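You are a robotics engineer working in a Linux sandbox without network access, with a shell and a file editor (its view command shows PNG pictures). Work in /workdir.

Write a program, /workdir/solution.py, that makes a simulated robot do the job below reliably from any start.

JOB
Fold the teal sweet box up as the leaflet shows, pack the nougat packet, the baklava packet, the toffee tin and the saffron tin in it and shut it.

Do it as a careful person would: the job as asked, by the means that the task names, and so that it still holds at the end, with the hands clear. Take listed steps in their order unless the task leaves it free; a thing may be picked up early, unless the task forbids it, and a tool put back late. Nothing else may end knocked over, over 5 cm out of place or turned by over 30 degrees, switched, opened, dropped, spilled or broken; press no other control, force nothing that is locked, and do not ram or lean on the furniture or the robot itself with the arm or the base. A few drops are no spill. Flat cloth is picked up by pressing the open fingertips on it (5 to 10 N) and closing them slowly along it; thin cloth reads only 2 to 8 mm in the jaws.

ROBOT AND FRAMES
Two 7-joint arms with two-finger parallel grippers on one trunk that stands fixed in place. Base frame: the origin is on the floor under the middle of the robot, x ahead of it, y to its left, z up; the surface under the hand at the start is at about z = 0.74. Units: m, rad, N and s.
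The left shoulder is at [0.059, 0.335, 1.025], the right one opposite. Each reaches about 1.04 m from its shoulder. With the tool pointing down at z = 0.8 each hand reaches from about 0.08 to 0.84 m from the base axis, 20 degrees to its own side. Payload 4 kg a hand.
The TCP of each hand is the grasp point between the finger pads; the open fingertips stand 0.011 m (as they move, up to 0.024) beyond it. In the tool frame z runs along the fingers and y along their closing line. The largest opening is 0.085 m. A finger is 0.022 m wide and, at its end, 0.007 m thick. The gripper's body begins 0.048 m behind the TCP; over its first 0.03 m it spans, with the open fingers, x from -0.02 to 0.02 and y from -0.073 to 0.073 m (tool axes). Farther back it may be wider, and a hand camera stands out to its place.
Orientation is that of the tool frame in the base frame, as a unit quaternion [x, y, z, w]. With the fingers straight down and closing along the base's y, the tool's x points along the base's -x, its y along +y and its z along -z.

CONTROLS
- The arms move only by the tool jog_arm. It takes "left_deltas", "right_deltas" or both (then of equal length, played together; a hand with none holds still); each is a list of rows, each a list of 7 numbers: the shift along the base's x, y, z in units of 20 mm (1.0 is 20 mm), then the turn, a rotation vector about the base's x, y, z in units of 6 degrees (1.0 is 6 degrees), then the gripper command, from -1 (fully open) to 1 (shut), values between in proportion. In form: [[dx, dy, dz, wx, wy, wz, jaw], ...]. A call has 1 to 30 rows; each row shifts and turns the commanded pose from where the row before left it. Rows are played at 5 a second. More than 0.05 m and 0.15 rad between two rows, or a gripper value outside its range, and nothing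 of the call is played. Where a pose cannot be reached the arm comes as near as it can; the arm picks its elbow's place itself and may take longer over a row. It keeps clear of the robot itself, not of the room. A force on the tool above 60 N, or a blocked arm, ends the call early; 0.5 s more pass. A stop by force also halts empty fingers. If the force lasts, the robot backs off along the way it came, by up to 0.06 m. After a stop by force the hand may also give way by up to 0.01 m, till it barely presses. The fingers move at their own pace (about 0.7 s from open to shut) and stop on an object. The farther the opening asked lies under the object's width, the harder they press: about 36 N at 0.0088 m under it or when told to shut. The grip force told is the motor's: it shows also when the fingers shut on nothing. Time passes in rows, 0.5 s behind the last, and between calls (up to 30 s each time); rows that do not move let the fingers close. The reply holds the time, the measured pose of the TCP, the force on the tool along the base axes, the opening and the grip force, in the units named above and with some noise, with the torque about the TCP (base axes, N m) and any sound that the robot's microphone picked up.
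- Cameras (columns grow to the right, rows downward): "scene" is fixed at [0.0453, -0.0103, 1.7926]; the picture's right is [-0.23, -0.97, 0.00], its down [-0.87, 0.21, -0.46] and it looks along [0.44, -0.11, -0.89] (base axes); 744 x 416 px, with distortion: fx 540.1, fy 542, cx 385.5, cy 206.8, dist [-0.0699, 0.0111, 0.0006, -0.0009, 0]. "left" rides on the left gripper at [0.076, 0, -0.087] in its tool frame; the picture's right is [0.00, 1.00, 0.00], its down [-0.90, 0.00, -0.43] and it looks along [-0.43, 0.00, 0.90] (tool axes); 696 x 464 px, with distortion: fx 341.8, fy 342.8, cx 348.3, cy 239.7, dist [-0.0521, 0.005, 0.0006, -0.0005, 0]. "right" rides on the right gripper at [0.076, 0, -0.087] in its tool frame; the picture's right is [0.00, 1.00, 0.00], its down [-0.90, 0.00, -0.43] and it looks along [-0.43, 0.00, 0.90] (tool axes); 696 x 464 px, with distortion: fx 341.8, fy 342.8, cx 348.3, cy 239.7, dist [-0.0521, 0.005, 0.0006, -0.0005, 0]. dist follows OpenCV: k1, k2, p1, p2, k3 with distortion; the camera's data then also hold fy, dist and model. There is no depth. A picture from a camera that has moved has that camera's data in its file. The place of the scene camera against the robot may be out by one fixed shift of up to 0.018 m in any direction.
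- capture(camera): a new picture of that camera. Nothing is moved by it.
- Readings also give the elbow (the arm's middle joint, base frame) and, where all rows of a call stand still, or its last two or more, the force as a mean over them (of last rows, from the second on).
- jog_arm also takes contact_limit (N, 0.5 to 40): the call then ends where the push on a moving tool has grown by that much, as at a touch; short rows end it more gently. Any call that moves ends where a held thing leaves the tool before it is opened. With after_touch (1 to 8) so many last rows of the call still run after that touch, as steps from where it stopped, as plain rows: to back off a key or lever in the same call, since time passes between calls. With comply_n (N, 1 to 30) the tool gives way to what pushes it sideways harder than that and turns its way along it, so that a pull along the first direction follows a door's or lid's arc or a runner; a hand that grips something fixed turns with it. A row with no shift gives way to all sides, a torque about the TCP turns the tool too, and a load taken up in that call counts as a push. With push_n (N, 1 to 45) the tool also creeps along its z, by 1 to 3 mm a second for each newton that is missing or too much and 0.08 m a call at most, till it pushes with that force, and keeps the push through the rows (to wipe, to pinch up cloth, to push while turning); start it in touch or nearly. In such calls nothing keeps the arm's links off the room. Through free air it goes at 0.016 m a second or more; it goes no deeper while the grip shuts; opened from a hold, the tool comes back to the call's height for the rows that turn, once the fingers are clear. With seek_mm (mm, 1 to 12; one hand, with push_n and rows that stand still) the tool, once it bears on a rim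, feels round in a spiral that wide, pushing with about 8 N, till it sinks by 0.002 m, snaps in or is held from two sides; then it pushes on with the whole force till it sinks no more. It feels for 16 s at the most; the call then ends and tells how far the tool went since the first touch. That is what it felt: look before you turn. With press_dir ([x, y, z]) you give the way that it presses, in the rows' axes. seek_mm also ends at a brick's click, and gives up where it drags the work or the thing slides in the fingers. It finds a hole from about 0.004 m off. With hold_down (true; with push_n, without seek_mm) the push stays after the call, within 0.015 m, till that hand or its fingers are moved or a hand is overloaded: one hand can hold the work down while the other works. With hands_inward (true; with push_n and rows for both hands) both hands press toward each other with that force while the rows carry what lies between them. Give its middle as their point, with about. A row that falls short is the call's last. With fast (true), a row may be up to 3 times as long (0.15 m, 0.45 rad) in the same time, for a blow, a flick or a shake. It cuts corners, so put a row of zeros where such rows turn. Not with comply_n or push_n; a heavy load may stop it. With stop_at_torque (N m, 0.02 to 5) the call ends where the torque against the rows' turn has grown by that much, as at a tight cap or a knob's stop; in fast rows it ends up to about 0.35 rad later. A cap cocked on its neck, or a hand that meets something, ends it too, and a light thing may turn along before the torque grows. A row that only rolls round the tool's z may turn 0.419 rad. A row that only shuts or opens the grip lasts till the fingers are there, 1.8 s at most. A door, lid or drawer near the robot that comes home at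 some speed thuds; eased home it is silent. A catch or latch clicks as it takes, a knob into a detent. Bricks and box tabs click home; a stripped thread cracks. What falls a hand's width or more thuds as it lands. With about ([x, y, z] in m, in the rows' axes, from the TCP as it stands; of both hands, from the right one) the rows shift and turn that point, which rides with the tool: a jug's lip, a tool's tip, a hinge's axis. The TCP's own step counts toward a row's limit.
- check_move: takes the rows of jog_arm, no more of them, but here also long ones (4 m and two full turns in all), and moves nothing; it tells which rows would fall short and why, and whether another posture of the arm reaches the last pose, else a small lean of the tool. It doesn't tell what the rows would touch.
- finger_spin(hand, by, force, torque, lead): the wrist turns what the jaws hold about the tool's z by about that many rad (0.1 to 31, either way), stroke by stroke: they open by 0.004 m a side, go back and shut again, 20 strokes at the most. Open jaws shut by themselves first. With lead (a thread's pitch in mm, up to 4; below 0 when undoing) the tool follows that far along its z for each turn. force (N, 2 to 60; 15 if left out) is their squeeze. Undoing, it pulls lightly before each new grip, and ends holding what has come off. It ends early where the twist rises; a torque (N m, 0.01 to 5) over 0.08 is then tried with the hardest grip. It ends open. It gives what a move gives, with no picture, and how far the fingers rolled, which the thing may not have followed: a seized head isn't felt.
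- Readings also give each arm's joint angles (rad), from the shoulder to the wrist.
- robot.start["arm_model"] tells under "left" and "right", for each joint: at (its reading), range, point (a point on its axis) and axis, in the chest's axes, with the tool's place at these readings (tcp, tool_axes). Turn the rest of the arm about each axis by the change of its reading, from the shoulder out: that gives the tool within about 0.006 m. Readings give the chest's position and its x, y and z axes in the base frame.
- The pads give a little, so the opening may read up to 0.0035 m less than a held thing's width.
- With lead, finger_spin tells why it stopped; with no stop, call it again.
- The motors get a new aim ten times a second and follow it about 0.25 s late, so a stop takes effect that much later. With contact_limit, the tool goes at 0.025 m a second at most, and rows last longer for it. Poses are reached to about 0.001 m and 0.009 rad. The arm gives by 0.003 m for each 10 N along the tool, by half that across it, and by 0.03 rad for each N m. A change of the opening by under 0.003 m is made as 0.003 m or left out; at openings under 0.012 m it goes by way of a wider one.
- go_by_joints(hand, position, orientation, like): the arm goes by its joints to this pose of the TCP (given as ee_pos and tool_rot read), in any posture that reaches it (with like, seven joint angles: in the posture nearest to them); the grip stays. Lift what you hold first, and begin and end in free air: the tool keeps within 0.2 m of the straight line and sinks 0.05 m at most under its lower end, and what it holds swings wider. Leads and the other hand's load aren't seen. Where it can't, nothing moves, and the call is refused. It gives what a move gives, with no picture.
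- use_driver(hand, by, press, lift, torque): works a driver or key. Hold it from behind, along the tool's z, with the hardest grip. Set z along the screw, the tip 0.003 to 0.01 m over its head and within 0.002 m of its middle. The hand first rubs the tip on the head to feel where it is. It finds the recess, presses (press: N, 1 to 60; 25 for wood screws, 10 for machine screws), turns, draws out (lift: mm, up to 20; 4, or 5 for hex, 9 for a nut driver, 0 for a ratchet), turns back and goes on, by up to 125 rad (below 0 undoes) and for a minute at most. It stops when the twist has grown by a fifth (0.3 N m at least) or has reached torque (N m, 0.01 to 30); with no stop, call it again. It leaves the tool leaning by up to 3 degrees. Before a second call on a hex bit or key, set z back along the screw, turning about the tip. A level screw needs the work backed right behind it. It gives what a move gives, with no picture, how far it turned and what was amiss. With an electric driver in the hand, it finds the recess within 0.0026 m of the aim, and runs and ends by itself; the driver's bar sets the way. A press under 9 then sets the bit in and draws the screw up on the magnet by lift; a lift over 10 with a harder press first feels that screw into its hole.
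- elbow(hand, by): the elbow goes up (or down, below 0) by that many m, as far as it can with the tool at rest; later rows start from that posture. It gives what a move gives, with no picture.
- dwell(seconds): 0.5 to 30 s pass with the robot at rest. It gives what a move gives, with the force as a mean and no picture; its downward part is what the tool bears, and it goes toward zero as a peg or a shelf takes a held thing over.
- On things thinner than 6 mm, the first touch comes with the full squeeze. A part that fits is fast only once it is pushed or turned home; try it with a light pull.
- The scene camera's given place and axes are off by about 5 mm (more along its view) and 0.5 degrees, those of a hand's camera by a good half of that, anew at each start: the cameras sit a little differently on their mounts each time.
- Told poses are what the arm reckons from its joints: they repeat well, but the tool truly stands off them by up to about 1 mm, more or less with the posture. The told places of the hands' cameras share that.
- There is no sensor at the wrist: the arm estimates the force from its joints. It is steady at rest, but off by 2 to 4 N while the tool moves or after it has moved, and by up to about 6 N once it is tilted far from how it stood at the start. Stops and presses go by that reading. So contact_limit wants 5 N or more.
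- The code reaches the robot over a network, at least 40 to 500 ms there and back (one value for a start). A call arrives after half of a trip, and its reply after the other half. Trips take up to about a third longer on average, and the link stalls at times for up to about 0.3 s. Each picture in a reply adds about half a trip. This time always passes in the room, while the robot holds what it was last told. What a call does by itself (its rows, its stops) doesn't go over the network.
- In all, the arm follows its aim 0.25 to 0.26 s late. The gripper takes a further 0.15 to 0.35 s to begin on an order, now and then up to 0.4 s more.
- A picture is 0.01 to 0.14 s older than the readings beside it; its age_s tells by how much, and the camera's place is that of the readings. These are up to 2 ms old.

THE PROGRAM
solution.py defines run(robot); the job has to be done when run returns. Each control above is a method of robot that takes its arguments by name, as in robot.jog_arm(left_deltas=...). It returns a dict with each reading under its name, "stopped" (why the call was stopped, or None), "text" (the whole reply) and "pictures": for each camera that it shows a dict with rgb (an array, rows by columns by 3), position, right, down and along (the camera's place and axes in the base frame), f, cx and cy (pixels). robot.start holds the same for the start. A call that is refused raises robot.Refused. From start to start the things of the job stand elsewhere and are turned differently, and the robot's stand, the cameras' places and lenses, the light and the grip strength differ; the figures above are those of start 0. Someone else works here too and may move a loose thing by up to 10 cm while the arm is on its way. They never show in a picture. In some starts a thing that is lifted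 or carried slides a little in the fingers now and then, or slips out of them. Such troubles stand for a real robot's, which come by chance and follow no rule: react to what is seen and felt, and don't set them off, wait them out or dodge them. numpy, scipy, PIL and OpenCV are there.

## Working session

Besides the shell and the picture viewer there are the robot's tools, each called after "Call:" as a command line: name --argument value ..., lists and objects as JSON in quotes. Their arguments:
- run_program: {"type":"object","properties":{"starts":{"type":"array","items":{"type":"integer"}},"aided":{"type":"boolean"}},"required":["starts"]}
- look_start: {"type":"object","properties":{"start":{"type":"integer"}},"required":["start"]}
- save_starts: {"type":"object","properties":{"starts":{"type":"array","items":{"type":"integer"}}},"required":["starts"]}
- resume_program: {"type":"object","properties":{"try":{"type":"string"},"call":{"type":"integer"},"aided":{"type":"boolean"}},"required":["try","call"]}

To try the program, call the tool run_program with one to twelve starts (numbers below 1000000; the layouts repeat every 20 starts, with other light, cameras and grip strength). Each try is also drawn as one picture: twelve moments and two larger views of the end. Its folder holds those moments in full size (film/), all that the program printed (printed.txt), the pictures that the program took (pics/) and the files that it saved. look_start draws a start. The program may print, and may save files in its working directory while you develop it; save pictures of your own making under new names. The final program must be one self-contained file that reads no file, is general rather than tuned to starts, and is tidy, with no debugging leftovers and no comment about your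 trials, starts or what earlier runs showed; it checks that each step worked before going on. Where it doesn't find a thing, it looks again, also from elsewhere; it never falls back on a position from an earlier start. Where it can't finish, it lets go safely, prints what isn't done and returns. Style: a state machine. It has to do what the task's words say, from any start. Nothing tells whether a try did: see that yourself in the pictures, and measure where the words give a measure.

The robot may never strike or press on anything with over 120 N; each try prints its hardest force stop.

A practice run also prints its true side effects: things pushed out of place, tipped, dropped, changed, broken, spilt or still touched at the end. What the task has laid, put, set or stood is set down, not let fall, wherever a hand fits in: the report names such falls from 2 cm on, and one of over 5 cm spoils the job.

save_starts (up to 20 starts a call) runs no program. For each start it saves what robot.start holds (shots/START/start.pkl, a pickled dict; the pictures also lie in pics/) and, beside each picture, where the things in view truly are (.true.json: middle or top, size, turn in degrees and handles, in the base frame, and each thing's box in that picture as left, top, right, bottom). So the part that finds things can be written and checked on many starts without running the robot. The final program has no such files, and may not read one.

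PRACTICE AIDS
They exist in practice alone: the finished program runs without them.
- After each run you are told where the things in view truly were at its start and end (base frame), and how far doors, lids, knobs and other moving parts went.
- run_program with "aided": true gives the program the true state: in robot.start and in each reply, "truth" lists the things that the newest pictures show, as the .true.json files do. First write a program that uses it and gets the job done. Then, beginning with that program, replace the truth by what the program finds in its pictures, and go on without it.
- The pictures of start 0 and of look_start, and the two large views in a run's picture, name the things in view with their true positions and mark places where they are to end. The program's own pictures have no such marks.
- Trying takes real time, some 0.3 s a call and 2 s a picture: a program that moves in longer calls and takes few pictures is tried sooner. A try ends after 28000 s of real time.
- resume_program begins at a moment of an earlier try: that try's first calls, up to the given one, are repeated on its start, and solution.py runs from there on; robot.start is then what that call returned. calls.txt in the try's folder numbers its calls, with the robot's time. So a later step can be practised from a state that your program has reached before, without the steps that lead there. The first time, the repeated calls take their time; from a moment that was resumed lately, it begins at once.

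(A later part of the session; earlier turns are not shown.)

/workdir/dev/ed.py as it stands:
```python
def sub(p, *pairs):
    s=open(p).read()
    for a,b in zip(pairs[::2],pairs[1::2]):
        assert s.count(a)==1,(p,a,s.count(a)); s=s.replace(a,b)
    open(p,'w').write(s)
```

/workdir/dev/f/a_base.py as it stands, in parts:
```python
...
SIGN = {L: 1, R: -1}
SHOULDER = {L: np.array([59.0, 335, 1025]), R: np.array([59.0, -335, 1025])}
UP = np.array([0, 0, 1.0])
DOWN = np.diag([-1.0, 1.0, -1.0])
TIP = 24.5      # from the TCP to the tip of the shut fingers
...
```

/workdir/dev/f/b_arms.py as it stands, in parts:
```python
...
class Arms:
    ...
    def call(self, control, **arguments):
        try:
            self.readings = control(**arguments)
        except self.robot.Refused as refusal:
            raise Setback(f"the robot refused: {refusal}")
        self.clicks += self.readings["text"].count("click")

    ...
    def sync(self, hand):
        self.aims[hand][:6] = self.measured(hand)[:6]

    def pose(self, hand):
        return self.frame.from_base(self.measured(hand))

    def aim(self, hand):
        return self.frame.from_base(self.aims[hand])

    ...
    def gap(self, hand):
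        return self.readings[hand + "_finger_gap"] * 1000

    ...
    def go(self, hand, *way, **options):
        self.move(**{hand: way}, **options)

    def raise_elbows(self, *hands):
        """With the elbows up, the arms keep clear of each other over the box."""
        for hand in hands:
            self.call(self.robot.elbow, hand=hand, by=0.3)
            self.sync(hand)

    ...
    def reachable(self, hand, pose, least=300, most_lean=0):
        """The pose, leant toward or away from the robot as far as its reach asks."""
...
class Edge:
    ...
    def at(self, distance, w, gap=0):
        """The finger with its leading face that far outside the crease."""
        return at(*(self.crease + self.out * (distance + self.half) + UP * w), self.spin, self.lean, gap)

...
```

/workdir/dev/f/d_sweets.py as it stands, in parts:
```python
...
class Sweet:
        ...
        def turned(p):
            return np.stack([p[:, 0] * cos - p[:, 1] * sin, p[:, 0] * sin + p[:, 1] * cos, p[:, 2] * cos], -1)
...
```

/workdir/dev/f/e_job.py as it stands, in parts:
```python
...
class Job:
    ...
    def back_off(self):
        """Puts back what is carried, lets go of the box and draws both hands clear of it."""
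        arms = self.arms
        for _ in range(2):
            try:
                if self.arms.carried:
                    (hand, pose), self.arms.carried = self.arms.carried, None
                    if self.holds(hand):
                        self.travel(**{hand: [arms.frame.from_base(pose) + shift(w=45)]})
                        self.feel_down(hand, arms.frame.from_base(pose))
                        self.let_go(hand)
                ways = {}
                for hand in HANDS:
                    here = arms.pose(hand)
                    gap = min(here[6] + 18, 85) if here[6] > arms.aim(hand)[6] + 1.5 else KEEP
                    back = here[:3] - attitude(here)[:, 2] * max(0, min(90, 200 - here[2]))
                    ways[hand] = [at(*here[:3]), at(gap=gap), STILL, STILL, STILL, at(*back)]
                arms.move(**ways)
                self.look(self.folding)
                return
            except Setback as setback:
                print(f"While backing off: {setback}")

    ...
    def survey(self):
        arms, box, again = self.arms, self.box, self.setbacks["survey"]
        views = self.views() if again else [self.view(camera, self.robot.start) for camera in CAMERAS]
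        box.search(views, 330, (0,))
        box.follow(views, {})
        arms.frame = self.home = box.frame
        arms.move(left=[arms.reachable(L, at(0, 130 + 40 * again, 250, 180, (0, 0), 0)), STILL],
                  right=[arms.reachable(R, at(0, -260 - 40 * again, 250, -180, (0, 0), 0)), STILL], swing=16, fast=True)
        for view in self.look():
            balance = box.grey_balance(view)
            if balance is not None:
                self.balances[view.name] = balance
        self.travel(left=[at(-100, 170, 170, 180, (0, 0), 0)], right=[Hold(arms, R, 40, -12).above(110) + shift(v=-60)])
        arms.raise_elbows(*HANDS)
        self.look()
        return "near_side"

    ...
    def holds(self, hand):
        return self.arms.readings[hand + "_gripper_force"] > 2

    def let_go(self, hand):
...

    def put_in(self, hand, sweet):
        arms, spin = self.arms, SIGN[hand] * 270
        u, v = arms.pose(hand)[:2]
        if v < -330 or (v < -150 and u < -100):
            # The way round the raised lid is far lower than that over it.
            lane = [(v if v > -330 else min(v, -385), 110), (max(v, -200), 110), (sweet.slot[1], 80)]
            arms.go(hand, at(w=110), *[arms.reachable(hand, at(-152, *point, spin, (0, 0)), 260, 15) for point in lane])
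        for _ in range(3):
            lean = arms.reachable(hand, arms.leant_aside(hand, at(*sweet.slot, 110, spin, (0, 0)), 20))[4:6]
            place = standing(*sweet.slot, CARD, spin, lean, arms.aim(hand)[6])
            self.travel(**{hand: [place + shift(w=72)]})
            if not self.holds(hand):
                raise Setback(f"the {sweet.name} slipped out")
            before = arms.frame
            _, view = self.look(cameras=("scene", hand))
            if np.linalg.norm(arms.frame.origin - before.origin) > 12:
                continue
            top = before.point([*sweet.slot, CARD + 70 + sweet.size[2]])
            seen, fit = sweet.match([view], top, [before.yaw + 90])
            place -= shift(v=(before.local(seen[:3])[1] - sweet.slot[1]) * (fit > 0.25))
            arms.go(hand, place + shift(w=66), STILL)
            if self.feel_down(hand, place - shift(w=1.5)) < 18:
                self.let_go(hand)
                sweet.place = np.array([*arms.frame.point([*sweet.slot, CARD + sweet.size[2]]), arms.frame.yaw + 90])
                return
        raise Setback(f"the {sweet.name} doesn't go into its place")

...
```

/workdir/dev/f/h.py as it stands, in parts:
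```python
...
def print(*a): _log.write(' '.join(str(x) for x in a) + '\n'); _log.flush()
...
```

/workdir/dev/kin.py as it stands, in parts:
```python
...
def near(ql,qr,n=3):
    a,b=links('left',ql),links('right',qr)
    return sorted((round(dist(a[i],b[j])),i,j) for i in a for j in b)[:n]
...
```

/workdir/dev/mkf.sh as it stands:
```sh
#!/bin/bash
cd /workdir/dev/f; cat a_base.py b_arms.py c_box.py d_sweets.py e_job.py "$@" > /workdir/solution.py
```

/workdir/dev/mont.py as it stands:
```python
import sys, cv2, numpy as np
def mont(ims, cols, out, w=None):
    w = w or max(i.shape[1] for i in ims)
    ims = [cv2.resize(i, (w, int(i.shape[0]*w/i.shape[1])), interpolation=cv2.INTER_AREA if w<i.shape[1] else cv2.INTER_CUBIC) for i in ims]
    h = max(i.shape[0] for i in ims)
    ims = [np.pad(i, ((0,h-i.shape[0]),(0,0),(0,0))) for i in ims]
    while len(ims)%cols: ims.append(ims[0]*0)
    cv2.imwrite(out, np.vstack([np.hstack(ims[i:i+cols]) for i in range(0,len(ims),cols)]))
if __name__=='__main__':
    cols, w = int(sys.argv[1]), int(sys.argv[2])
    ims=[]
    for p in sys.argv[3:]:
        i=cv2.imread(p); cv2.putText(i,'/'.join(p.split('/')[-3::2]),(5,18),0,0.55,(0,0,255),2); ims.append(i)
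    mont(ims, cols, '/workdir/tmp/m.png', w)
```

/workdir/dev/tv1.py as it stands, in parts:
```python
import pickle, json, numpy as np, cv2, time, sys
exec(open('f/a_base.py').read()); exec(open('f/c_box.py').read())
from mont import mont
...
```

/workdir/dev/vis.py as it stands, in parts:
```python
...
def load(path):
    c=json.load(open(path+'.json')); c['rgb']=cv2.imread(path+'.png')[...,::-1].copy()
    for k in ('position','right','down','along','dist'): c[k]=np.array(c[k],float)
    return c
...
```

Call:
save_starts --starts '[105,100,101,102,103,104,106,107,108,109,110,111]'

```text
shots/105: start.pkl, pics/000_scene.true.json, pics/000_right.true.json, pics/000_left.true.json
shots/100: start.pkl, pics/000_scene.true.json, pics/000_right.true.json, pics/000_left.true.json
shots/101: start.pkl, pics/000_scene.true.json, pics/000_right.true.json, pics/000_left.true.json
shots/102: start.pkl, pics/000_scene.true.json, pics/000_right.true.json, pics/000_left.true.json
shots/103: start.pkl, pics/000_scene.true.json, pics/000_right.true.json, pics/000_left.true.json
shots/104: start.pkl, pics/000_scene.true.json, pics/000_right.true.json, pics/000_left.true.json
shots/106: start.pkl, pics/000_scene.true.json, pics/000_right.true.json, pics/000_left.true.json
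shots/107: start.pkl, pics/000_scene.true.json, pics/000_right.true.json, pics/000_left.true.json
shots/108: start.pkl, pics/000_scene.true.json, pics/000_right.true.json, pics/000_left.true.json
shots/109: start.pkl, pics/000_scene.true.json, pics/000_right.true.json, pics/000_left.true.json
shots/110: start.pkl, pics/000_scene.true.json, pics/000_right.true.json, pics/000_left.true.json
shots/111: start.pkl, pics/000_scene.true.json, pics/000_right.true.json, pics/000_left.true.json
```

```bash
cd /workdir/dev; cat > js.py <<'E'
import pickle,glob,numpy as np,sys
np.set_printoptions(suppress=True,precision=2,linewidth=200)
for k in sorted(int(p.split('/')[-2]) for p in glob.glob('/workdir/shots/*/start.pkl')):
    if k<int(sys.argv[1]): continue
    s=pickle.load(open(f'/workdir/shots/{k}/start.pkl','rb'))
    print(k,*(np.array(s[h+'_joint angles']) for h in('left','right')),*(np.array(s[h+'_ee_pos']) for h in('left','right')))
E
python3 js.py 0
```

```text
0 [-0.16  0.49 -0.67  1.51  0.31  1.24  2.59] [-0.48  0.55 -1.19  1.38  0.51  1.54  2.47] [0.5  0.21 0.99] [ 0.49 -0.24  1.07]
1 [-0.04  0.57 -0.68  1.4   0.36  1.29  2.48] [ 0.45  0.74  1.14  1.33 -0.66  1.48 -2.5 ] [0.52 0.16 0.99] [ 0.58 -0.4   0.99]
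2 [-0.23  0.53 -0.85  1.42  0.4   1.37  2.5 ] [-0.23  0.54 -0.89  1.37  0.42  1.42  2.48] [0.51 0.2  1.02] [ 0.51 -0.19  1.03]
3 [-0.29  0.57 -0.92  1.51  0.47  1.28  2.46] [-0.2   0.53 -0.83  1.4   0.39  1.39  2.51] [0.5  0.21 0.99] [ 0.51 -0.19  1.03]
4 [-0.04  0.21 -0.5   1.52  0.1   1.43  2.67] [-0.42  0.54 -1.12  1.38  0.48  1.52  2.48] [0.42 0.19 1.09] [ 0.49 -0.23  1.06]
5 [-0.16  0.38 -0.5   1.56  0.18  1.25  2.77] [-0.04  0.34 -0.7   1.49  0.22  1.39  2.47] [0.48 0.25 1.01] [ 0.44 -0.15  1.06]
6 [-0.71  0.46 -1.22  1.54  0.43  1.45  2.62] [ 0.71  0.35 -0.07  1.56  0.03  1.24  2.35] [0.46 0.29 1.06] [ 0.38 -0.02  1.01]
7 [-0.54  0.75 -1.15  1.36  0.68  1.45  2.56] [-0.17  0.58 -0.83  1.43  0.43  1.32  2.45] [0.56 0.31 0.99] [ 0.51 -0.18  0.99]
8 [ 0.01  0.31 -0.62  1.43  0.18  1.46  2.52] [-0.53  0.57 -1.08  1.41  0.5   1.45  2.6 ] [0.44 0.15 1.08] [ 0.51 -0.28  1.04]
9 [ 0.59  0.4   1.22  1.48 -0.38  1.52 -2.52] [ 0.68  0.3  -0.1   1.45  0.03  1.39  2.35] [0.47 0.42 1.08] [ 0.37 -0.03  1.06]
10 [-0.61  0.56 -1.19  1.38  0.52  1.54  2.6 ] [-0.04  0.57 -0.71  1.33  0.36  1.37  2.48] [0.5  0.3  1.07] [ 0.52 -0.15  1.01]
11 [-0.07  0.27 -0.64  1.48  0.16  1.45  2.58] [-0.69  0.7  -1.45  1.62  0.7   1.45  2.32] [0.43 0.17 1.09] [ 0.47 -0.27  1.01]
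12 [-0.09  0.57 -0.79  1.31  0.39  1.42  2.47] [-0.59  0.58 -1.31  1.46  0.57  1.52  2.44] [0.52 0.16 1.03] [ 0.48 -0.26  1.06]
13 [ 0.44  0.45  0.85  1.29 -0.33  1.55 -2.77] [-0.    0.37 -0.71  1.41  0.24  1.45  2.44] [0.53 0.36 1.08] [ 0.44 -0.13  1.07]
14 [-0.26  0.48 -0.83  1.42  0.36  1.39  2.57] [ 0.01  0.34 -0.64  1.5   0.21  1.36  2.48] [0.5  0.21 1.04] [ 0.44 -0.14  1.05]
15 [-0.89  0.52 -1.41  1.64  0.52  1.43  2.57] [-0.15  0.57 -0.81  1.41  0.41  1.34  2.46] [0.44 0.32 1.04] [ 0.52 -0.17  1.  ]
16 [-0.26  0.34 -0.92  1.52  0.27  1.41  2.46] [ 0.46  0.57  0.89  1.38 -0.44  1.4  -2.72] [0.43 0.17 1.07] [ 0.55 -0.36  1.01]
17 [ 0.08  0.59 -0.56  1.34  0.32  1.3   2.48] [-0.45  0.53 -1.03  1.54  0.46  1.33  2.51] [0.53 0.13 0.98] [ 0.49 -0.24  1.01]
18 [ 0.67  0.64  1.28  1.62 -0.63  1.36 -2.45] [ 0.09  0.59 -0.59  1.27  0.33  1.37  2.47] [0.51 0.37 0.98] [ 0.53 -0.12  1.01]
19 [ 0.05  0.33 -0.57  1.49  0.18  1.38  2.51] [-0.79  0.58 -1.47  1.51  0.58  1.56  2.48] [0.44 0.14 1.06] [ 0.45 -0.3   1.07]
100 [ 0.26  0.39 -0.44  1.3   0.16  1.49  2.45] [-0.52  0.53 -1.2   1.39  0.49  1.55  2.5 ] [0.45 0.09 1.08] [ 0.48 -0.25  1.08]
101 [ 0.24  0.35 -0.39  1.38  0.13  1.44  2.51] [-0.71  0.57 -1.41  1.49  0.56  1.55  2.47] [0.45 0.11 1.07] [ 0.46 -0.28  1.07]
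102 [ 0.06  0.18 -0.36  1.54  0.07  1.43  2.72] [-0.13  0.32 -0.77  1.46  0.22  1.45  2.49] [0.42 0.2  1.09] [ 0.43 -0.16  1.08]
103 [-0.05  0.2  -0.5   1.58  0.1   1.39  2.69] [-0.2   0.3  -0.82  1.51  0.23  1.42  2.51] [0.41 0.2  1.07] [ 0.43 -0.17  1.07]
104 [-0.48  0.45 -1.01  1.44  0.38  1.46  2.61] [-0.23  0.58 -0.89  1.47  0.46  1.31  2.45] [0.48 0.26 1.06] [ 0.51 -0.19  0.99]
105 [ 2.32 -0.78  1.37  1.56  0.77  1.72  2.25] [ 0.12  0.34 -0.53  1.4   0.17  1.45  2.5 ] [0.46 0.29 1.07] [ 0.44 -0.13  1.08]
106 [ 0.55  0.44  1.14  1.43 -0.4   1.52 -2.57] [ 0.38  0.39 -0.27  1.33  0.1   1.44  2.49] [0.49 0.4  1.08] [ 0.45 -0.08  1.06]
107 [-0.29  0.48 -0.81  1.5   0.35  1.32  2.59] [-0.43  0.47 -0.94  1.55  0.39  1.31  2.59] [0.49 0.23 1.01] [ 0.48 -0.25  1.02]
108 [-0.02  0.59 -0.73  1.3   0.39  1.39  2.45] [-0.56  0.37 -1.26  1.56  0.36  1.47  2.42] [0.53 0.14 1.01] [ 0.41 -0.2   1.08]
109 [ 0.36  0.47  0.85  1.57 -0.37  1.27 -2.59] [ 0.76  0.38 -0.03  1.56  0.01  1.2   2.34] [0.5  0.42 0.99] [ 0.38 -0.01  0.99]
110 [-0.07  0.32 -0.37  1.44  0.12  1.4   2.85] [-0.16  0.53 -0.81  1.34  0.38  1.43  2.51] [0.48 0.25 1.06] [ 0.51 -0.18  1.04]
111 [ 0.01  0.32 -0.64  1.41  0.19  1.47  2.5 ] [-0.36  0.52 -1.    1.42  0.44  1.44  2.51] [0.44 0.14 1.09] [ 0.5  -0.22  1.04]
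```

Call:
save_starts --starts '[1000,1001,1002,1003,1004,1005,1006,1007,1008,1009,1010,1011,1012,1013,1014,1015,1016,1017,1018,1019]'

```text
shots/1000: start.pkl, pics/000_scene.true.json, pics/000_right.true.json, pics/000_left.true.json
shots/1001: start.pkl, pics/000_scene.true.json, pics/000_right.true.json, pics/000_left.true.json
shots/1002: start.pkl, pics/000_scene.true.json, pics/000_right.true.json, pics/000_left.true.json
shots/1003: start.pkl, pics/000_scene.true.json, pics/000_right.true.json, pics/000_left.true.json
shots/1004: start.pkl, pics/000_scene.true.json, pics/000_right.true.json, pics/000_left.true.json
shots/1005: start.pkl, pics/000_scene.true.json, pics/000_right.true.json, pics/000_left.true.json
shots/1006: start.pkl, pics/000_scene.true.json, pics/000_right.true.json, pics/000_left.true.json
shots/1007: start.pkl, pics/000_scene.true.json, pics/000_right.true.json, pics/000_left.true.json
shots/1008: start.pkl, pics/000_scene.true.json, pics/000_right.true.json, pics/000_left.true.json
shots/1009: start.pkl, pics/000_scene.true.json, pics/000_right.true.json, pics/000_left.true.json
shots/1010: start.pkl, pics/000_scene.true.json, pics/000_right.true.json, pics/000_left.true.json
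shots/1011: start.pkl, pics/000_scene.true.json, pics/000_right.true.json, pics/000_left.true.json
shots/1012: start.pkl, pics/000_scene.true.json, pics/000_right.true.json, pics/000_left.true.json
shots/1013: start.pkl, pics/000_scene.true.json, pics/000_right.true.json, pics/000_left.true.json
shots/1014: start.pkl, pics/000_scene.true.json, pics/000_right.true.json, pics/000_left.true.json
shots/1015: start.pkl, pics/000_scene.true.json, pics/000_right.true.json, pics/000_left.true.json
shots/1016: start.pkl, pics/000_scene.true.json, pics/000_right.true.json, pics/000_left.true.json
shots/1017: start.pkl, pics/000_scene.true.json, pics/000_right.true.json, pics/000_left.true.json
shots/1018: start.pkl, pics/000_scene.true.json, pics/000_right.true.json, pics/000_left.true.json
shots/1019: start.pkl, pics/000_scene.true.json, pics/000_right.true.json, pics/000_left.true.json
```

Call:
save_starts --starts '[1020,1021,1022,1023,1024,1025,1026,1027,1028,1029,1030,1031,1032,1033,1034,1035,1036,1037,1038,1039]'

```text
shots/1020: start.pkl, pics/000_scene.true.json, pics/000_right.true.json, pics/000_left.true.json
shots/1021: start.pkl, pics/000_scene.true.json, pics/000_right.true.json, pics/000_left.true.json
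shots/1022: start.pkl, pics/000_scene.true.json, pics/000_right.true.json, pics/000_left.true.json
shots/1023: start.pkl, pics/000_scene.true.json, pics/000_right.true.json, pics/000_left.true.json
shots/1024: start.pkl, pics/000_scene.true.json, pics/000_right.true.json, pics/000_left.true.json
shots/1025: start.pkl, pics/000_scene.true.json, pics/000_right.true.json, pics/000_left.true.json
shots/1026: start.pkl, pics/000_scene.true.json, pics/000_right.true.json, pics/000_left.true.json
shots/1027: start.pkl, pics/000_scene.true.json, pics/000_right.true.json, pics/000_left.true.json
shots/1028: start.pkl, pics/000_scene.true.json, pics/000_right.true.json, pics/000_left.true.json
shots/1029: start.pkl, pics/000_scene.true.json, pics/000_right.true.json, pics/000_left.true.json
shots/1030: start.pkl, pics/000_scene.true.json, pics/000_right.true.json, pics/000_left.true.json
shots/1031: start.pkl, pics/000_scene.true.json, pics/000_right.true.json, pics/000_left.true.json
shots/1032: start.pkl, pics/000_scene.true.json, pics/000_right.true.json, pics/000_left.true.json
shots/1033: start.pkl, pics/000_scene.true.json, pics/000_right.true.json, pics/000_left.true.json
shots/1034: start.pkl, pics/000_scene.true.json, pics/000_right.true.json, pics/000_left.true.json
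shots/1035: start.pkl, pics/000_scene.true.json, pics/000_right.true.json, pics/000_left.true.json
shots/1036: start.pkl, pics/000_scene.true.json, pics/000_right.true.json, pics/000_left.true.json
shots/1037: start.pkl, pics/000_scene.true.json, pics/000_right.true.json, pics/000_left.true.json
shots/1038: start.pkl, pics/000_scene.true.json, pics/000_right.true.json, pics/000_left.true.json
shots/1039: start.pkl, pics/000_scene.true.json, pics/000_right.true.json, pics/000_left.true.json
```

Call:
save_starts --starts '[1040,1041,1042,1043,1044,1045,1046,1047,1048,1049,1050,1051,1052,1053,1054,1055,1056,1057,1058,1059]'

```text
shots/1040: start.pkl, pics/000_scene.true.json, pics/000_right.true.json, pics/000_left.true.json
shots/1041: start.pkl, pics/000_scene.true.json, pics/000_right.true.json, pics/000_left.true.json
shots/1042: start.pkl, pics/000_scene.true.json, pics/000_right.true.json, pics/000_left.true.json
shots/1043: start.pkl, pics/000_scene.true.json, pics/000_right.true.json, pics/000_left.true.json
shots/1044: start.pkl, pics/000_scene.true.json, pics/000_right.true.json, pics/000_left.true.json
shots/1045: start.pkl, pics/000_scene.true.json, pics/000_right.true.json, pics/000_left.true.json
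shots/1046: start.pkl, pics/000_scene.true.json, pics/000_right.true.json, pics/000_left.true.json
shots/1047: start.pkl, pics/000_scene.true.json, pics/000_right.true.json, pics/000_left.true.json
shots/1048: start.pkl, pics/000_scene.true.json, pics/000_right.true.json, pics/000_left.true.json
shots/1049: start.pkl, pics/000_scene.true.json, pics/000_right.true.json, pics/000_left.true.json
shots/1050: start.pkl, pics/000_scene.true.json, pics/000_right.true.json, pics/000_left.true.json
shots/1051: start.pkl, pics/000_scene.true.json, pics/000_right.true.json, pics/000_left.true.json
shots/1052: start.pkl, pics/000_scene.true.json, pics/000_right.true.json, pics/000_left.true.json
shots/1053: start.pkl, pics/000_scene.true.json, pics/000_right.true.json, pics/000_left.true.json
shots/1054: start.pkl, pics/000_scene.true.json, pics/000_right.true.json, pics/000_left.true.json
shots/1055: start.pkl, pics/000_scene.true.json, pics/000_right.true.json, pics/000_left.true.json
shots/1056: start.pkl, pics/000_scene.true.json, pics/000_right.true.json, pics/000_left.true.json
shots/1057: start.pkl, pics/000_scene.true.json, pics/000_right.true.json, pics/000_left.true.json
shots/1058: start.pkl, pics/000_scene.true.json, pics/000_right.true.json, pics/000_left.true.json
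shots/1059: start.pkl, pics/000_scene.true.json, pics/000_right.true.json, pics/000_left.true.json
```

```bash
cd /workdir/dev; python3 - <<'E'
import pickle,glob,numpy as np,sys
np.set_printoptions(suppress=True,precision=2,linewidth=200)
J=[]
for k in sorted(int(p.split('/')[-2]) for p in glob.glob('/workdir/shots/*/start.pkl')):
    s=pickle.load(open(f'/workdir/shots/{k}/start.pkl','rb'))
    for h in('left','right'):
        q=np.array(s[h+'_joint angles']); J.append(q)
        if q[1]<0.12 or abs(q[0])>0.95 or abs(q[4])>0.85 or q[5]<0.9 or abs(q[6])<2.2 or abs(q[2])>1.6: print(k,h,q,np.array(s[h+'_ee_pos']),np.array(s[h+'_tool_rot']))
J=np.array(J); print(len(J),J.min(0),J.max(0))
E
```

```text
105 left [ 2.32 -0.78  1.37  1.56  0.77  1.72  2.25] [0.46 0.29 1.07] [0. 1. 0. 0.]
1026 left [ 2.09 -0.72  1.3   1.64  0.69  1.7   2.37] [0.42 0.34 1.08] [0. 1. 0. 0.]
1038 left [ 2.33 -0.79  1.39  1.59  0.78  1.69  2.24] [0.46 0.29 1.06] [0. 1. 0. 0.]
1050 left [ 2.43 -0.78  1.42  1.5   0.78  1.73  2.23] [0.47 0.27 1.07] [-0.  1.  0.  0.]
184 [-0.89 -0.79 -1.48  1.17 -0.66  1.19 -2.85] [2.43 0.78 1.42 1.64 0.78 1.73 2.85]
```

```bash
cd /workdir/runs; for s in 100 107; do echo $s; sed -n '172,204p' 046_start$s/calls.txt | sed 's/ s jog_arm/j/; s/ s capture/c/' | tr '\n' ';'; echo; ls 046_start$s/pics | grep png | awk -F_ '$1>172 && $1<206' | tr '\n' ' '; echo; done
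```

```text
100
172 255.2c;173 255.3c;174 255.4c;175 260.6j;176 260.7c;177 260.8c;178 261.0c;179 265.1j;180 265.1c;181 267.1j;182 267.1c;183 269.8j;184 269.8c;185 270.0c;186 270.1c;187 272.5j;188 272.6c;189 272.7c;190 272.9c;191 276.1j;192 276.1c;193 278.1j;194 278.2c;195 279.6j;196 281.4j;197 283.7j;198 284.7j;199 288.7j;200 288.8c;201 288.9c;202 290.2j;203 293.5j;204 296.7j;
173_scene.png 174_left.png 175_right.png 179_scene.png 180_left.png 181_right.png 185_scene.png 186_left.png 187_right.png 191_scene.png 192_left.png 193_right.png 195_scene.png 196_left.png 197_right.png 199_left.png 201_left.png 203_scene.png 204_left.png 205_right.png 
107
172 259.8c;173 265.5j;174 265.6c;175 265.7c;176 265.8c;177 270.8j;178 270.8c;179 272.9j;180 272.9c;181 274.3j;182 276.1j;183 278.3j;184 279.3j;185 279.6j;186 281.8j;187 281.9c;188 282.0c;189 282.1c;190 285.9j;191 285.9c;192 286.1c;193 286.2c;194 290.7j;195 290.8c;196 292.7j;197 292.7c;198 294.1j;199 295.9j;200 297.9j;201 298.9j;202 303.9j;203 303.9c;204 304.1c;
173_right.png 177_scene.png 178_left.png 179_right.png 183_scene.png 184_left.png 185_right.png 189_scene.png 190_left.png 191_right.png 193_scene.png 194_left.png 195_right.png 197_left.png 199_left.png 
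```

```bash
cd /workdir/runs; for s in 100 107; do python3 - $s <<'E'
import sys,glob,json
s=sys.argv[1]; caps=[l.split() for l in open(f'046_start{s}/calls.txt') if 'capture' in l]; P=sorted(glob.glob(f'046_start{s}/pics/*.png')); P=[p for p in P if '000_' not in p]
print(s,len(caps),len(P),[(c[0],p.split('/')[-1][:-4]) for c,p in zip(caps,P) if 174<int(c[0])<200])
E
done
```

```text
100 139 139 [('176', '195_scene'), ('177', '196_left'), ('178', '197_right'), ('180', '199_left'), ('182', '201_left'), ('184', '203_scene'), ('185', '204_left'), ('186', '205_right'), ('188', '207_scene'), ('189', '208_left'), ('190', '209_right'), ('192', '211_left'), ('194', '213_left')]
107 139 139 [('175', '194_left'), ('176', '195_right'), ('178', '197_left'), ('180', '199_left'), ('187', '207_scene'), ('188', '208_left'), ('189', '209_right'), ('191', '211_scene'), ('192', '212_left'), ('193', '213_right'), ('195', '215_left'), ('197', '217_left')]
```

```bash
cd /workdir/runs; python3 ../dev/mont.py 4 400 046_start100/pics/{196,199,201,213}_left.png 046_start107/pics/{194,199,212,217}_left.png
```

```text
(no output)
```

View /workdir/tmp/m.png

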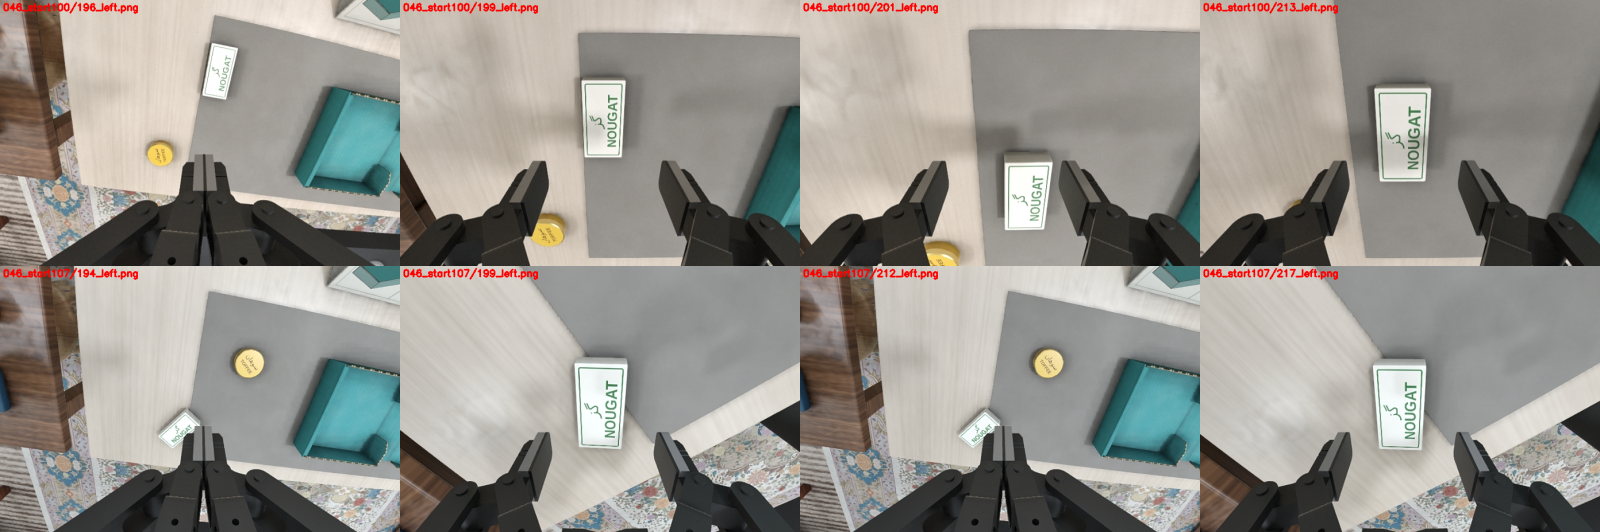

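```bash
cd /workdir/runs; for d in 037_* 045_*; do echo -n "$d: "; grep -E "pick_up" $d/log.txt | grep -oE "g[0-9.]+/[0-9]+" | awk 'NR%3!=1' | tr '\n' ' '; echo; done; grep -A14 "== pack" 037_start60/log.txt | head -20 | cut -c1-150
```

```text
037_start60: g41.1/7 g41.1/6 g52.0/16 g52.0/16 g46.0/10 g46.0/10 g52.0/16 g52.0/16 
037_start63: g40.6/11 g40.6/10 g51.8/18 g51.8/18 g45.4/14 g45.4/14 g51.5/17 g51.5/17 
037_start64: g41.6/12 g41.6/12 g52.0/21 g52.0/21 g45.6/13 g45.6/12 g50.8/20 g50.8/21 
037_start65: g40.8/12 g40.8/11 g51.6/18 g51.6/18 g45.2/14 g45.2/14 g52.0/18 g52.0/18 
037_start66: g41.2/9 g41.2/8 g51.2/18 g51.2/17 g45.6/10 g45.6/10 g52.1/17 g52.1/18 
037_start69: g41.0/8 g41.0/8 g52.1/20 g52.1/21 g45.6/8 g45.6/9 g52.1/17 g52.1/18 
037_start70: g41.2/8 g41.2/9 g52.5/19 g52.5/18 g45.1/12 g45.1/13 g51.2/18 g51.2/18 
037_start73: g40.7/12 g40.7/11 g52.1/20 g52.1/20 g45.6/15 g45.6/15 g51.3/20 g51.3/20 
037_start74: g42.1/10 g42.1/10 g51.5/19 g51.5/19 g45.5/11 g45.5/11 g51.5/19 g51.5/18 
037_start75: g41.1/6 g41.1/6 g50.8/5 g50.8/4 g46.4/10 g46.4/10 g51.7/5 g51.7/6 
037_start76: g40.8/14 g40.8/13 g51.6/20 g51.6/20 g45.2/15 g45.2/15 g52.4/20 g52.4/20 
037_start77: g41.1/6 g41.1/6 g51.5/19 g51.5/19 g45.5/7 g45.5/7 g52.0/19 g52.0/18 
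045_start81: g42.4/12 g42.4/12 g45.6/11 g45.6/11 g53.6/21 g52.4/16 g52.0/20 g51.6/20 
045_start84: g41.6/15 g41.6/15 g45.5/13 g45.5/14 g52.0/17 g52.0/16 g50.8/17 g50.8/17 
045_start85: g40.9/13 g40.9/13 g45.5/13 g45.5/14 g51.1/18 g51.1/17 g51.7/18 g51.7/18 g52.0/18 g52.0/18 
045_start87: g42.1/8 g42.1/8 g45.6/7 g45.6/7 g50.7/18 g50.7/18 g51.1/17 g51.1/18 
045_start89: g41.6/6 g41.6/5 g45.9/7 g45.9/7 g52.1/18 g52.1/18 g52.1/18 g52.1/17 
045_start93: g41.1/6 g41.1/6 g45.6/6 g45.6/6 g52.0/5 g52.0/5 g51.7/5 g51.7/5 
== pack call 174 t254
 175 t260 travel l 51,330,250 d1,0,0 F0,0,0 r 49,-440,251 d-1,0,1 F0,0,0 
  LOOK 178 ok=True q[407, 522] cpu0.34 at 492,-30,744,-2 err -0.9,-0.2,0.7,0.3 
  FIND 178 nou True *e0,1,0 f0.62 m0.28 e148,-566,-3 f0.34 m0.05 e0,1,0 f0.62 m0.15 true 87,309,10 y-2.0 t0
 179 t265 travel l 87,309,100 d0,-1,0 F0,0,1 g69.9/0 
  FIND 180 nou True *e-1,0,0 f0.66 m0.27 e-1,0,0 f0.65 m0.15 true 87,309,10 y-2.0 t0
 181 t267 travel l 86,309,55 d0,0,0 F0,1,0 g69.9/0 
  FIND 182 nou True e-9,1,0 f0.52 m0.27 e41,-1,0 f0.48 m0.07 *e-1,0,0 f0.65 m0.15 true 87,309,10 y-2.0 t0
 183 t269 pick_up l 86,309,29 d0,1,-1 F-1,0,1 g69.9/0 
 184 t270 feel_down l 86,309,0 d0,0,0 F2,1,2 g69.9/0 
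 185 t273 pick_up l 86,309,0 d0,1,0 F1,1,3 g41.1/7 
 186 t274 pick_up l 86,309,30 d0,1,0 F1,-1,0 g41.1/6 
 187 t278 travel l 35,-35,75 d0,0,-1 F1,0,0 g41.1/7 
  LOOK 189 ok=True q[189, 238] cpu0.18 at 493,-31,744,-2 err -0.1,-1.2,0.7,-0.1 
  HELD nou seen 0.8,-0.8,2.0 f0.37 true 0.0,1.2,1.7 t0
--
== pack call 193 t286
 194 t291 travel l 51,330,250 d1,0,0 F1,1,0 r 50,-439,250 d0,1,0 F-1,1,0 
  LOOK 197 ok=True q[400, 514] cpu0.35 at 492,-31,744,-2 err -0.9,-0.6,0.7,0.3 
  FIND 197 tof True *e0,0,0 f0.55 m0.93 e1,0,0 f0.54 m0.15 true -92,393,5 y15.0 t0
```

```bash
cd /workdir/dev; python3 - <<'E'
from ed import sub
sub('f/b_arms.py',
'''        for hand in HANDS:
            spin = SIGN[hand] * np.degrees(2.5 - self.readings[hand + "_joint angles"][6])
            self.aims[hand] = at(spin=spin, gap=min(self.readings[hand + "_finger_gap"] * 1000, 85))
            self.sync(hand)
''','''        for hand in HANDS:
            self.take_over(hand)

    def take_over(self, hand):
        """Aims the hand at where it is; its last joint tells which way round it has turned."""
        spin = SIGN[hand] * np.degrees(2.5 - self.readings[hand + "_joint angles"][6])
        self.aims[hand] = at(spin=spin, gap=min(self.gap(hand), 85))
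        self.sync(hand)
''',
'''    def raise_elbows(self, *hands):
''','''    def untwist(self, hand):
        """A shoulder or wrist that stands the other way round soon meets a joint's end: brings the arm out of that."""
        joints = self.readings[hand + "_joint angles"]
        if max(abs(joints[0]), abs(joints[4])) > 1.5:
            self.call(self.robot.go_by_joints, hand=hand, position=list(self.readings[hand + "_ee_pos"]),
                      orientation=list(self.readings[hand + "_tool_rot"]), like=USUAL_POSTURE)
            self.take_over(hand)

    def raise_elbows(self, *hands):
''')
sub('f/a_base.py',
'''UP = np.array([0, 0, 1.0])
''','''USUAL_POSTURE = [0, 0.5, -0.5, 1.45, 0.3, 1.35, 2.4]   # joint angles (rad), with the elbow up
UP = np.array([0, 0, 1.0])
''')
sub('f/e_job.py',
'''        arms.frame = self.home = box.frame
''','''        arms.frame = self.home = box.frame
        for hand in HANDS:
            arms.untwist(hand)
''',
'''        return self.arms.readings[hand + "_gripper_force"] > 2
''','''        arms = self.arms
        return arms.readings[hand + "_gripper_force"] > 2 or arms.gap(hand) > arms.aim(hand)[6] + 1.5
''',
'''    def put_in(self, hand, sweet):
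        arms, spin = self.arms, SIGN[hand] * 270
        u, v = arms.pose(hand)[:2]
        if v < -330 or (v < -150 and u < -100):
            # The way round the raised lid is far lower than that over it.
            lane = [(v if v > -330 else min(v, -385), 110), (max(v, -200), 110), (sweet.slot[1], 80)]
            arms.go(hand, at(w=110), *[arms.reachable(hand, at(-152, *point, spin, (0, 0)), 260, 15) for point in lane])
        for _ in range(3):
''','''    def bring(self, hand, sweet):
        """Carries the sweet up to the tray low over the table, as the table's edge is near."""
        arms = self.arms

        def low(*points):
            arms.go(hand, *[arms.reachable(hand, at(u, v, 36, spin, (0, 0)), 260, 15) for u, v, spin in points], step=34)
        u, v, _, spin = arms.aim(hand)[:4]
        if hand == L and v > 160:
            low((np.clip(u, -60, 60), 160, 270))
        if hand == R and v < -330:
            # Only with its narrow side toward it does the hand get past the raised lid.
            low((max(u, -110), min(v, -445), spin))
            arms.go(R, at(spin=-45), swing=20)
            low((-149, -400, -35), (-149, -365, -18))
        u, v, _, spin = arms.aim(hand)[:4]
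        if u < -100 and v < -150 and abs(spin) < 35:
            low((-149, v, SIGN[hand] * 12), (-149, sweet.slot[1], SIGN[hand] * 12))

    def put_in(self, hand, sweet):
        arms, spin = self.arms, 270 if hand == L else -90
        self.bring(hand, sweet)
        for _ in range(3):
''')
E
awk 'length>120{print FILENAME": "FNR": "$0}' f/[a-e]_*.py; sed -n '/def lookout/,/def seek/p' f/e_job.py
```

```text
f/e_job.py: 625:             arms.go(hand, *[arms.reachable(hand, at(u, v, 36, spin, (0, 0)), 260, 15) for u, v, spin in points], step=34)
    def lookout(self, hand, u, v):
        return self.arms.reachable(hand, at(u, v, 250, SIGN[hand] * 190, (0, 0), 0))

    def seek(self, sweet):
```

```bash
cd /workdir/dev; grep -B2 -A4 "STOP.*held thing" ../runs/045_start85/log.txt ../runs/045_start81/log.txt | grep -A5 -B1 "STOP" | tail -24 | cut -c20-170; python3 - <<'E'
from ed import sub
sub('f/e_job.py',
'''            arms.go(hand, *[arms.reachable(hand, at(u, v, 36, spin, (0, 0)), 260, 15) for u, v, spin in points], step=34)
''','''            way = [arms.reachable(hand, at(u, v, 36, spin, (0, 0)), 260, 15) for u, v, spin in points]
            arms.go(hand, *way, step=34)
''',
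'''            low((-149, v, SIGN[hand] * 12), (-149, sweet.slot[1], SIGN[hand] * 12))
''','''            low(*[(-149, stop, np.clip(spin, -18, 18)) for stop in (v, sweet.slot[1])])
''')
E
./mkf.sh; python3 fake2.py 0 4 5 6 9 13 2>&1 | tail -12
```

```text
/log.txt- 223 t425 pick_up l 66,307,29 d-1,0,0 F0,1,-2 g51.1/17 
/log.txt:   STOP stopped in row 5 (left hand): the held thing left the tool; the commanded pose is now the measured one
/log.txt- 224 t427 travel l 59,241,79 d0,0,0 F0,1,-2 g47.2/0 
/log.txt-Setback in packing the sweets: stopped in row 5 (left hand): the held thing left the tool; the commanded pose is now the measured one
/log.txt- 225 t430 back_off l 59,242,169 d0,0,0 F1,1,-1 g47.2/0 r 50,-438,250 d0,0,0 F2,0,-1 
/log.txt-  LOOK 228 ok=True q[205, 438, 205, 438] cpu0.92 at 649,128,744,-3 err -0.5,-0.8,0.4,-0.2 
The box is folded, packed and shut.
0 ok 375.5 146 (291, 'r', 'land2', -180) (690, 'l', 'approach', 180)
The box is folded, packed and shut.
4 ok 374.5 146 (261, 'r', 'low', -18) (614, 'l', 'approach', 180)
The box is folded, packed and shut.
5 ok 373.5 146 (409, 'l', 'front_ears', 180) (725, 'l', 'run', 180)
The box is folded, packed and shut.
6 ok 377.3 146 (260, 'r', 'feel_down', -240) (652, 'r', 'let_go', -90)
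The box is folded, packed and shut.
9 ok 372.5 146 (312, 'l', 'front_ears', 180) (709, 'r', 'let_go', -90)
The box is folded, packed and shut.
13 ok 375.3 146 (382, 'l', 'front_ears', 180) (722, 'r', 'pinch', -270)
```

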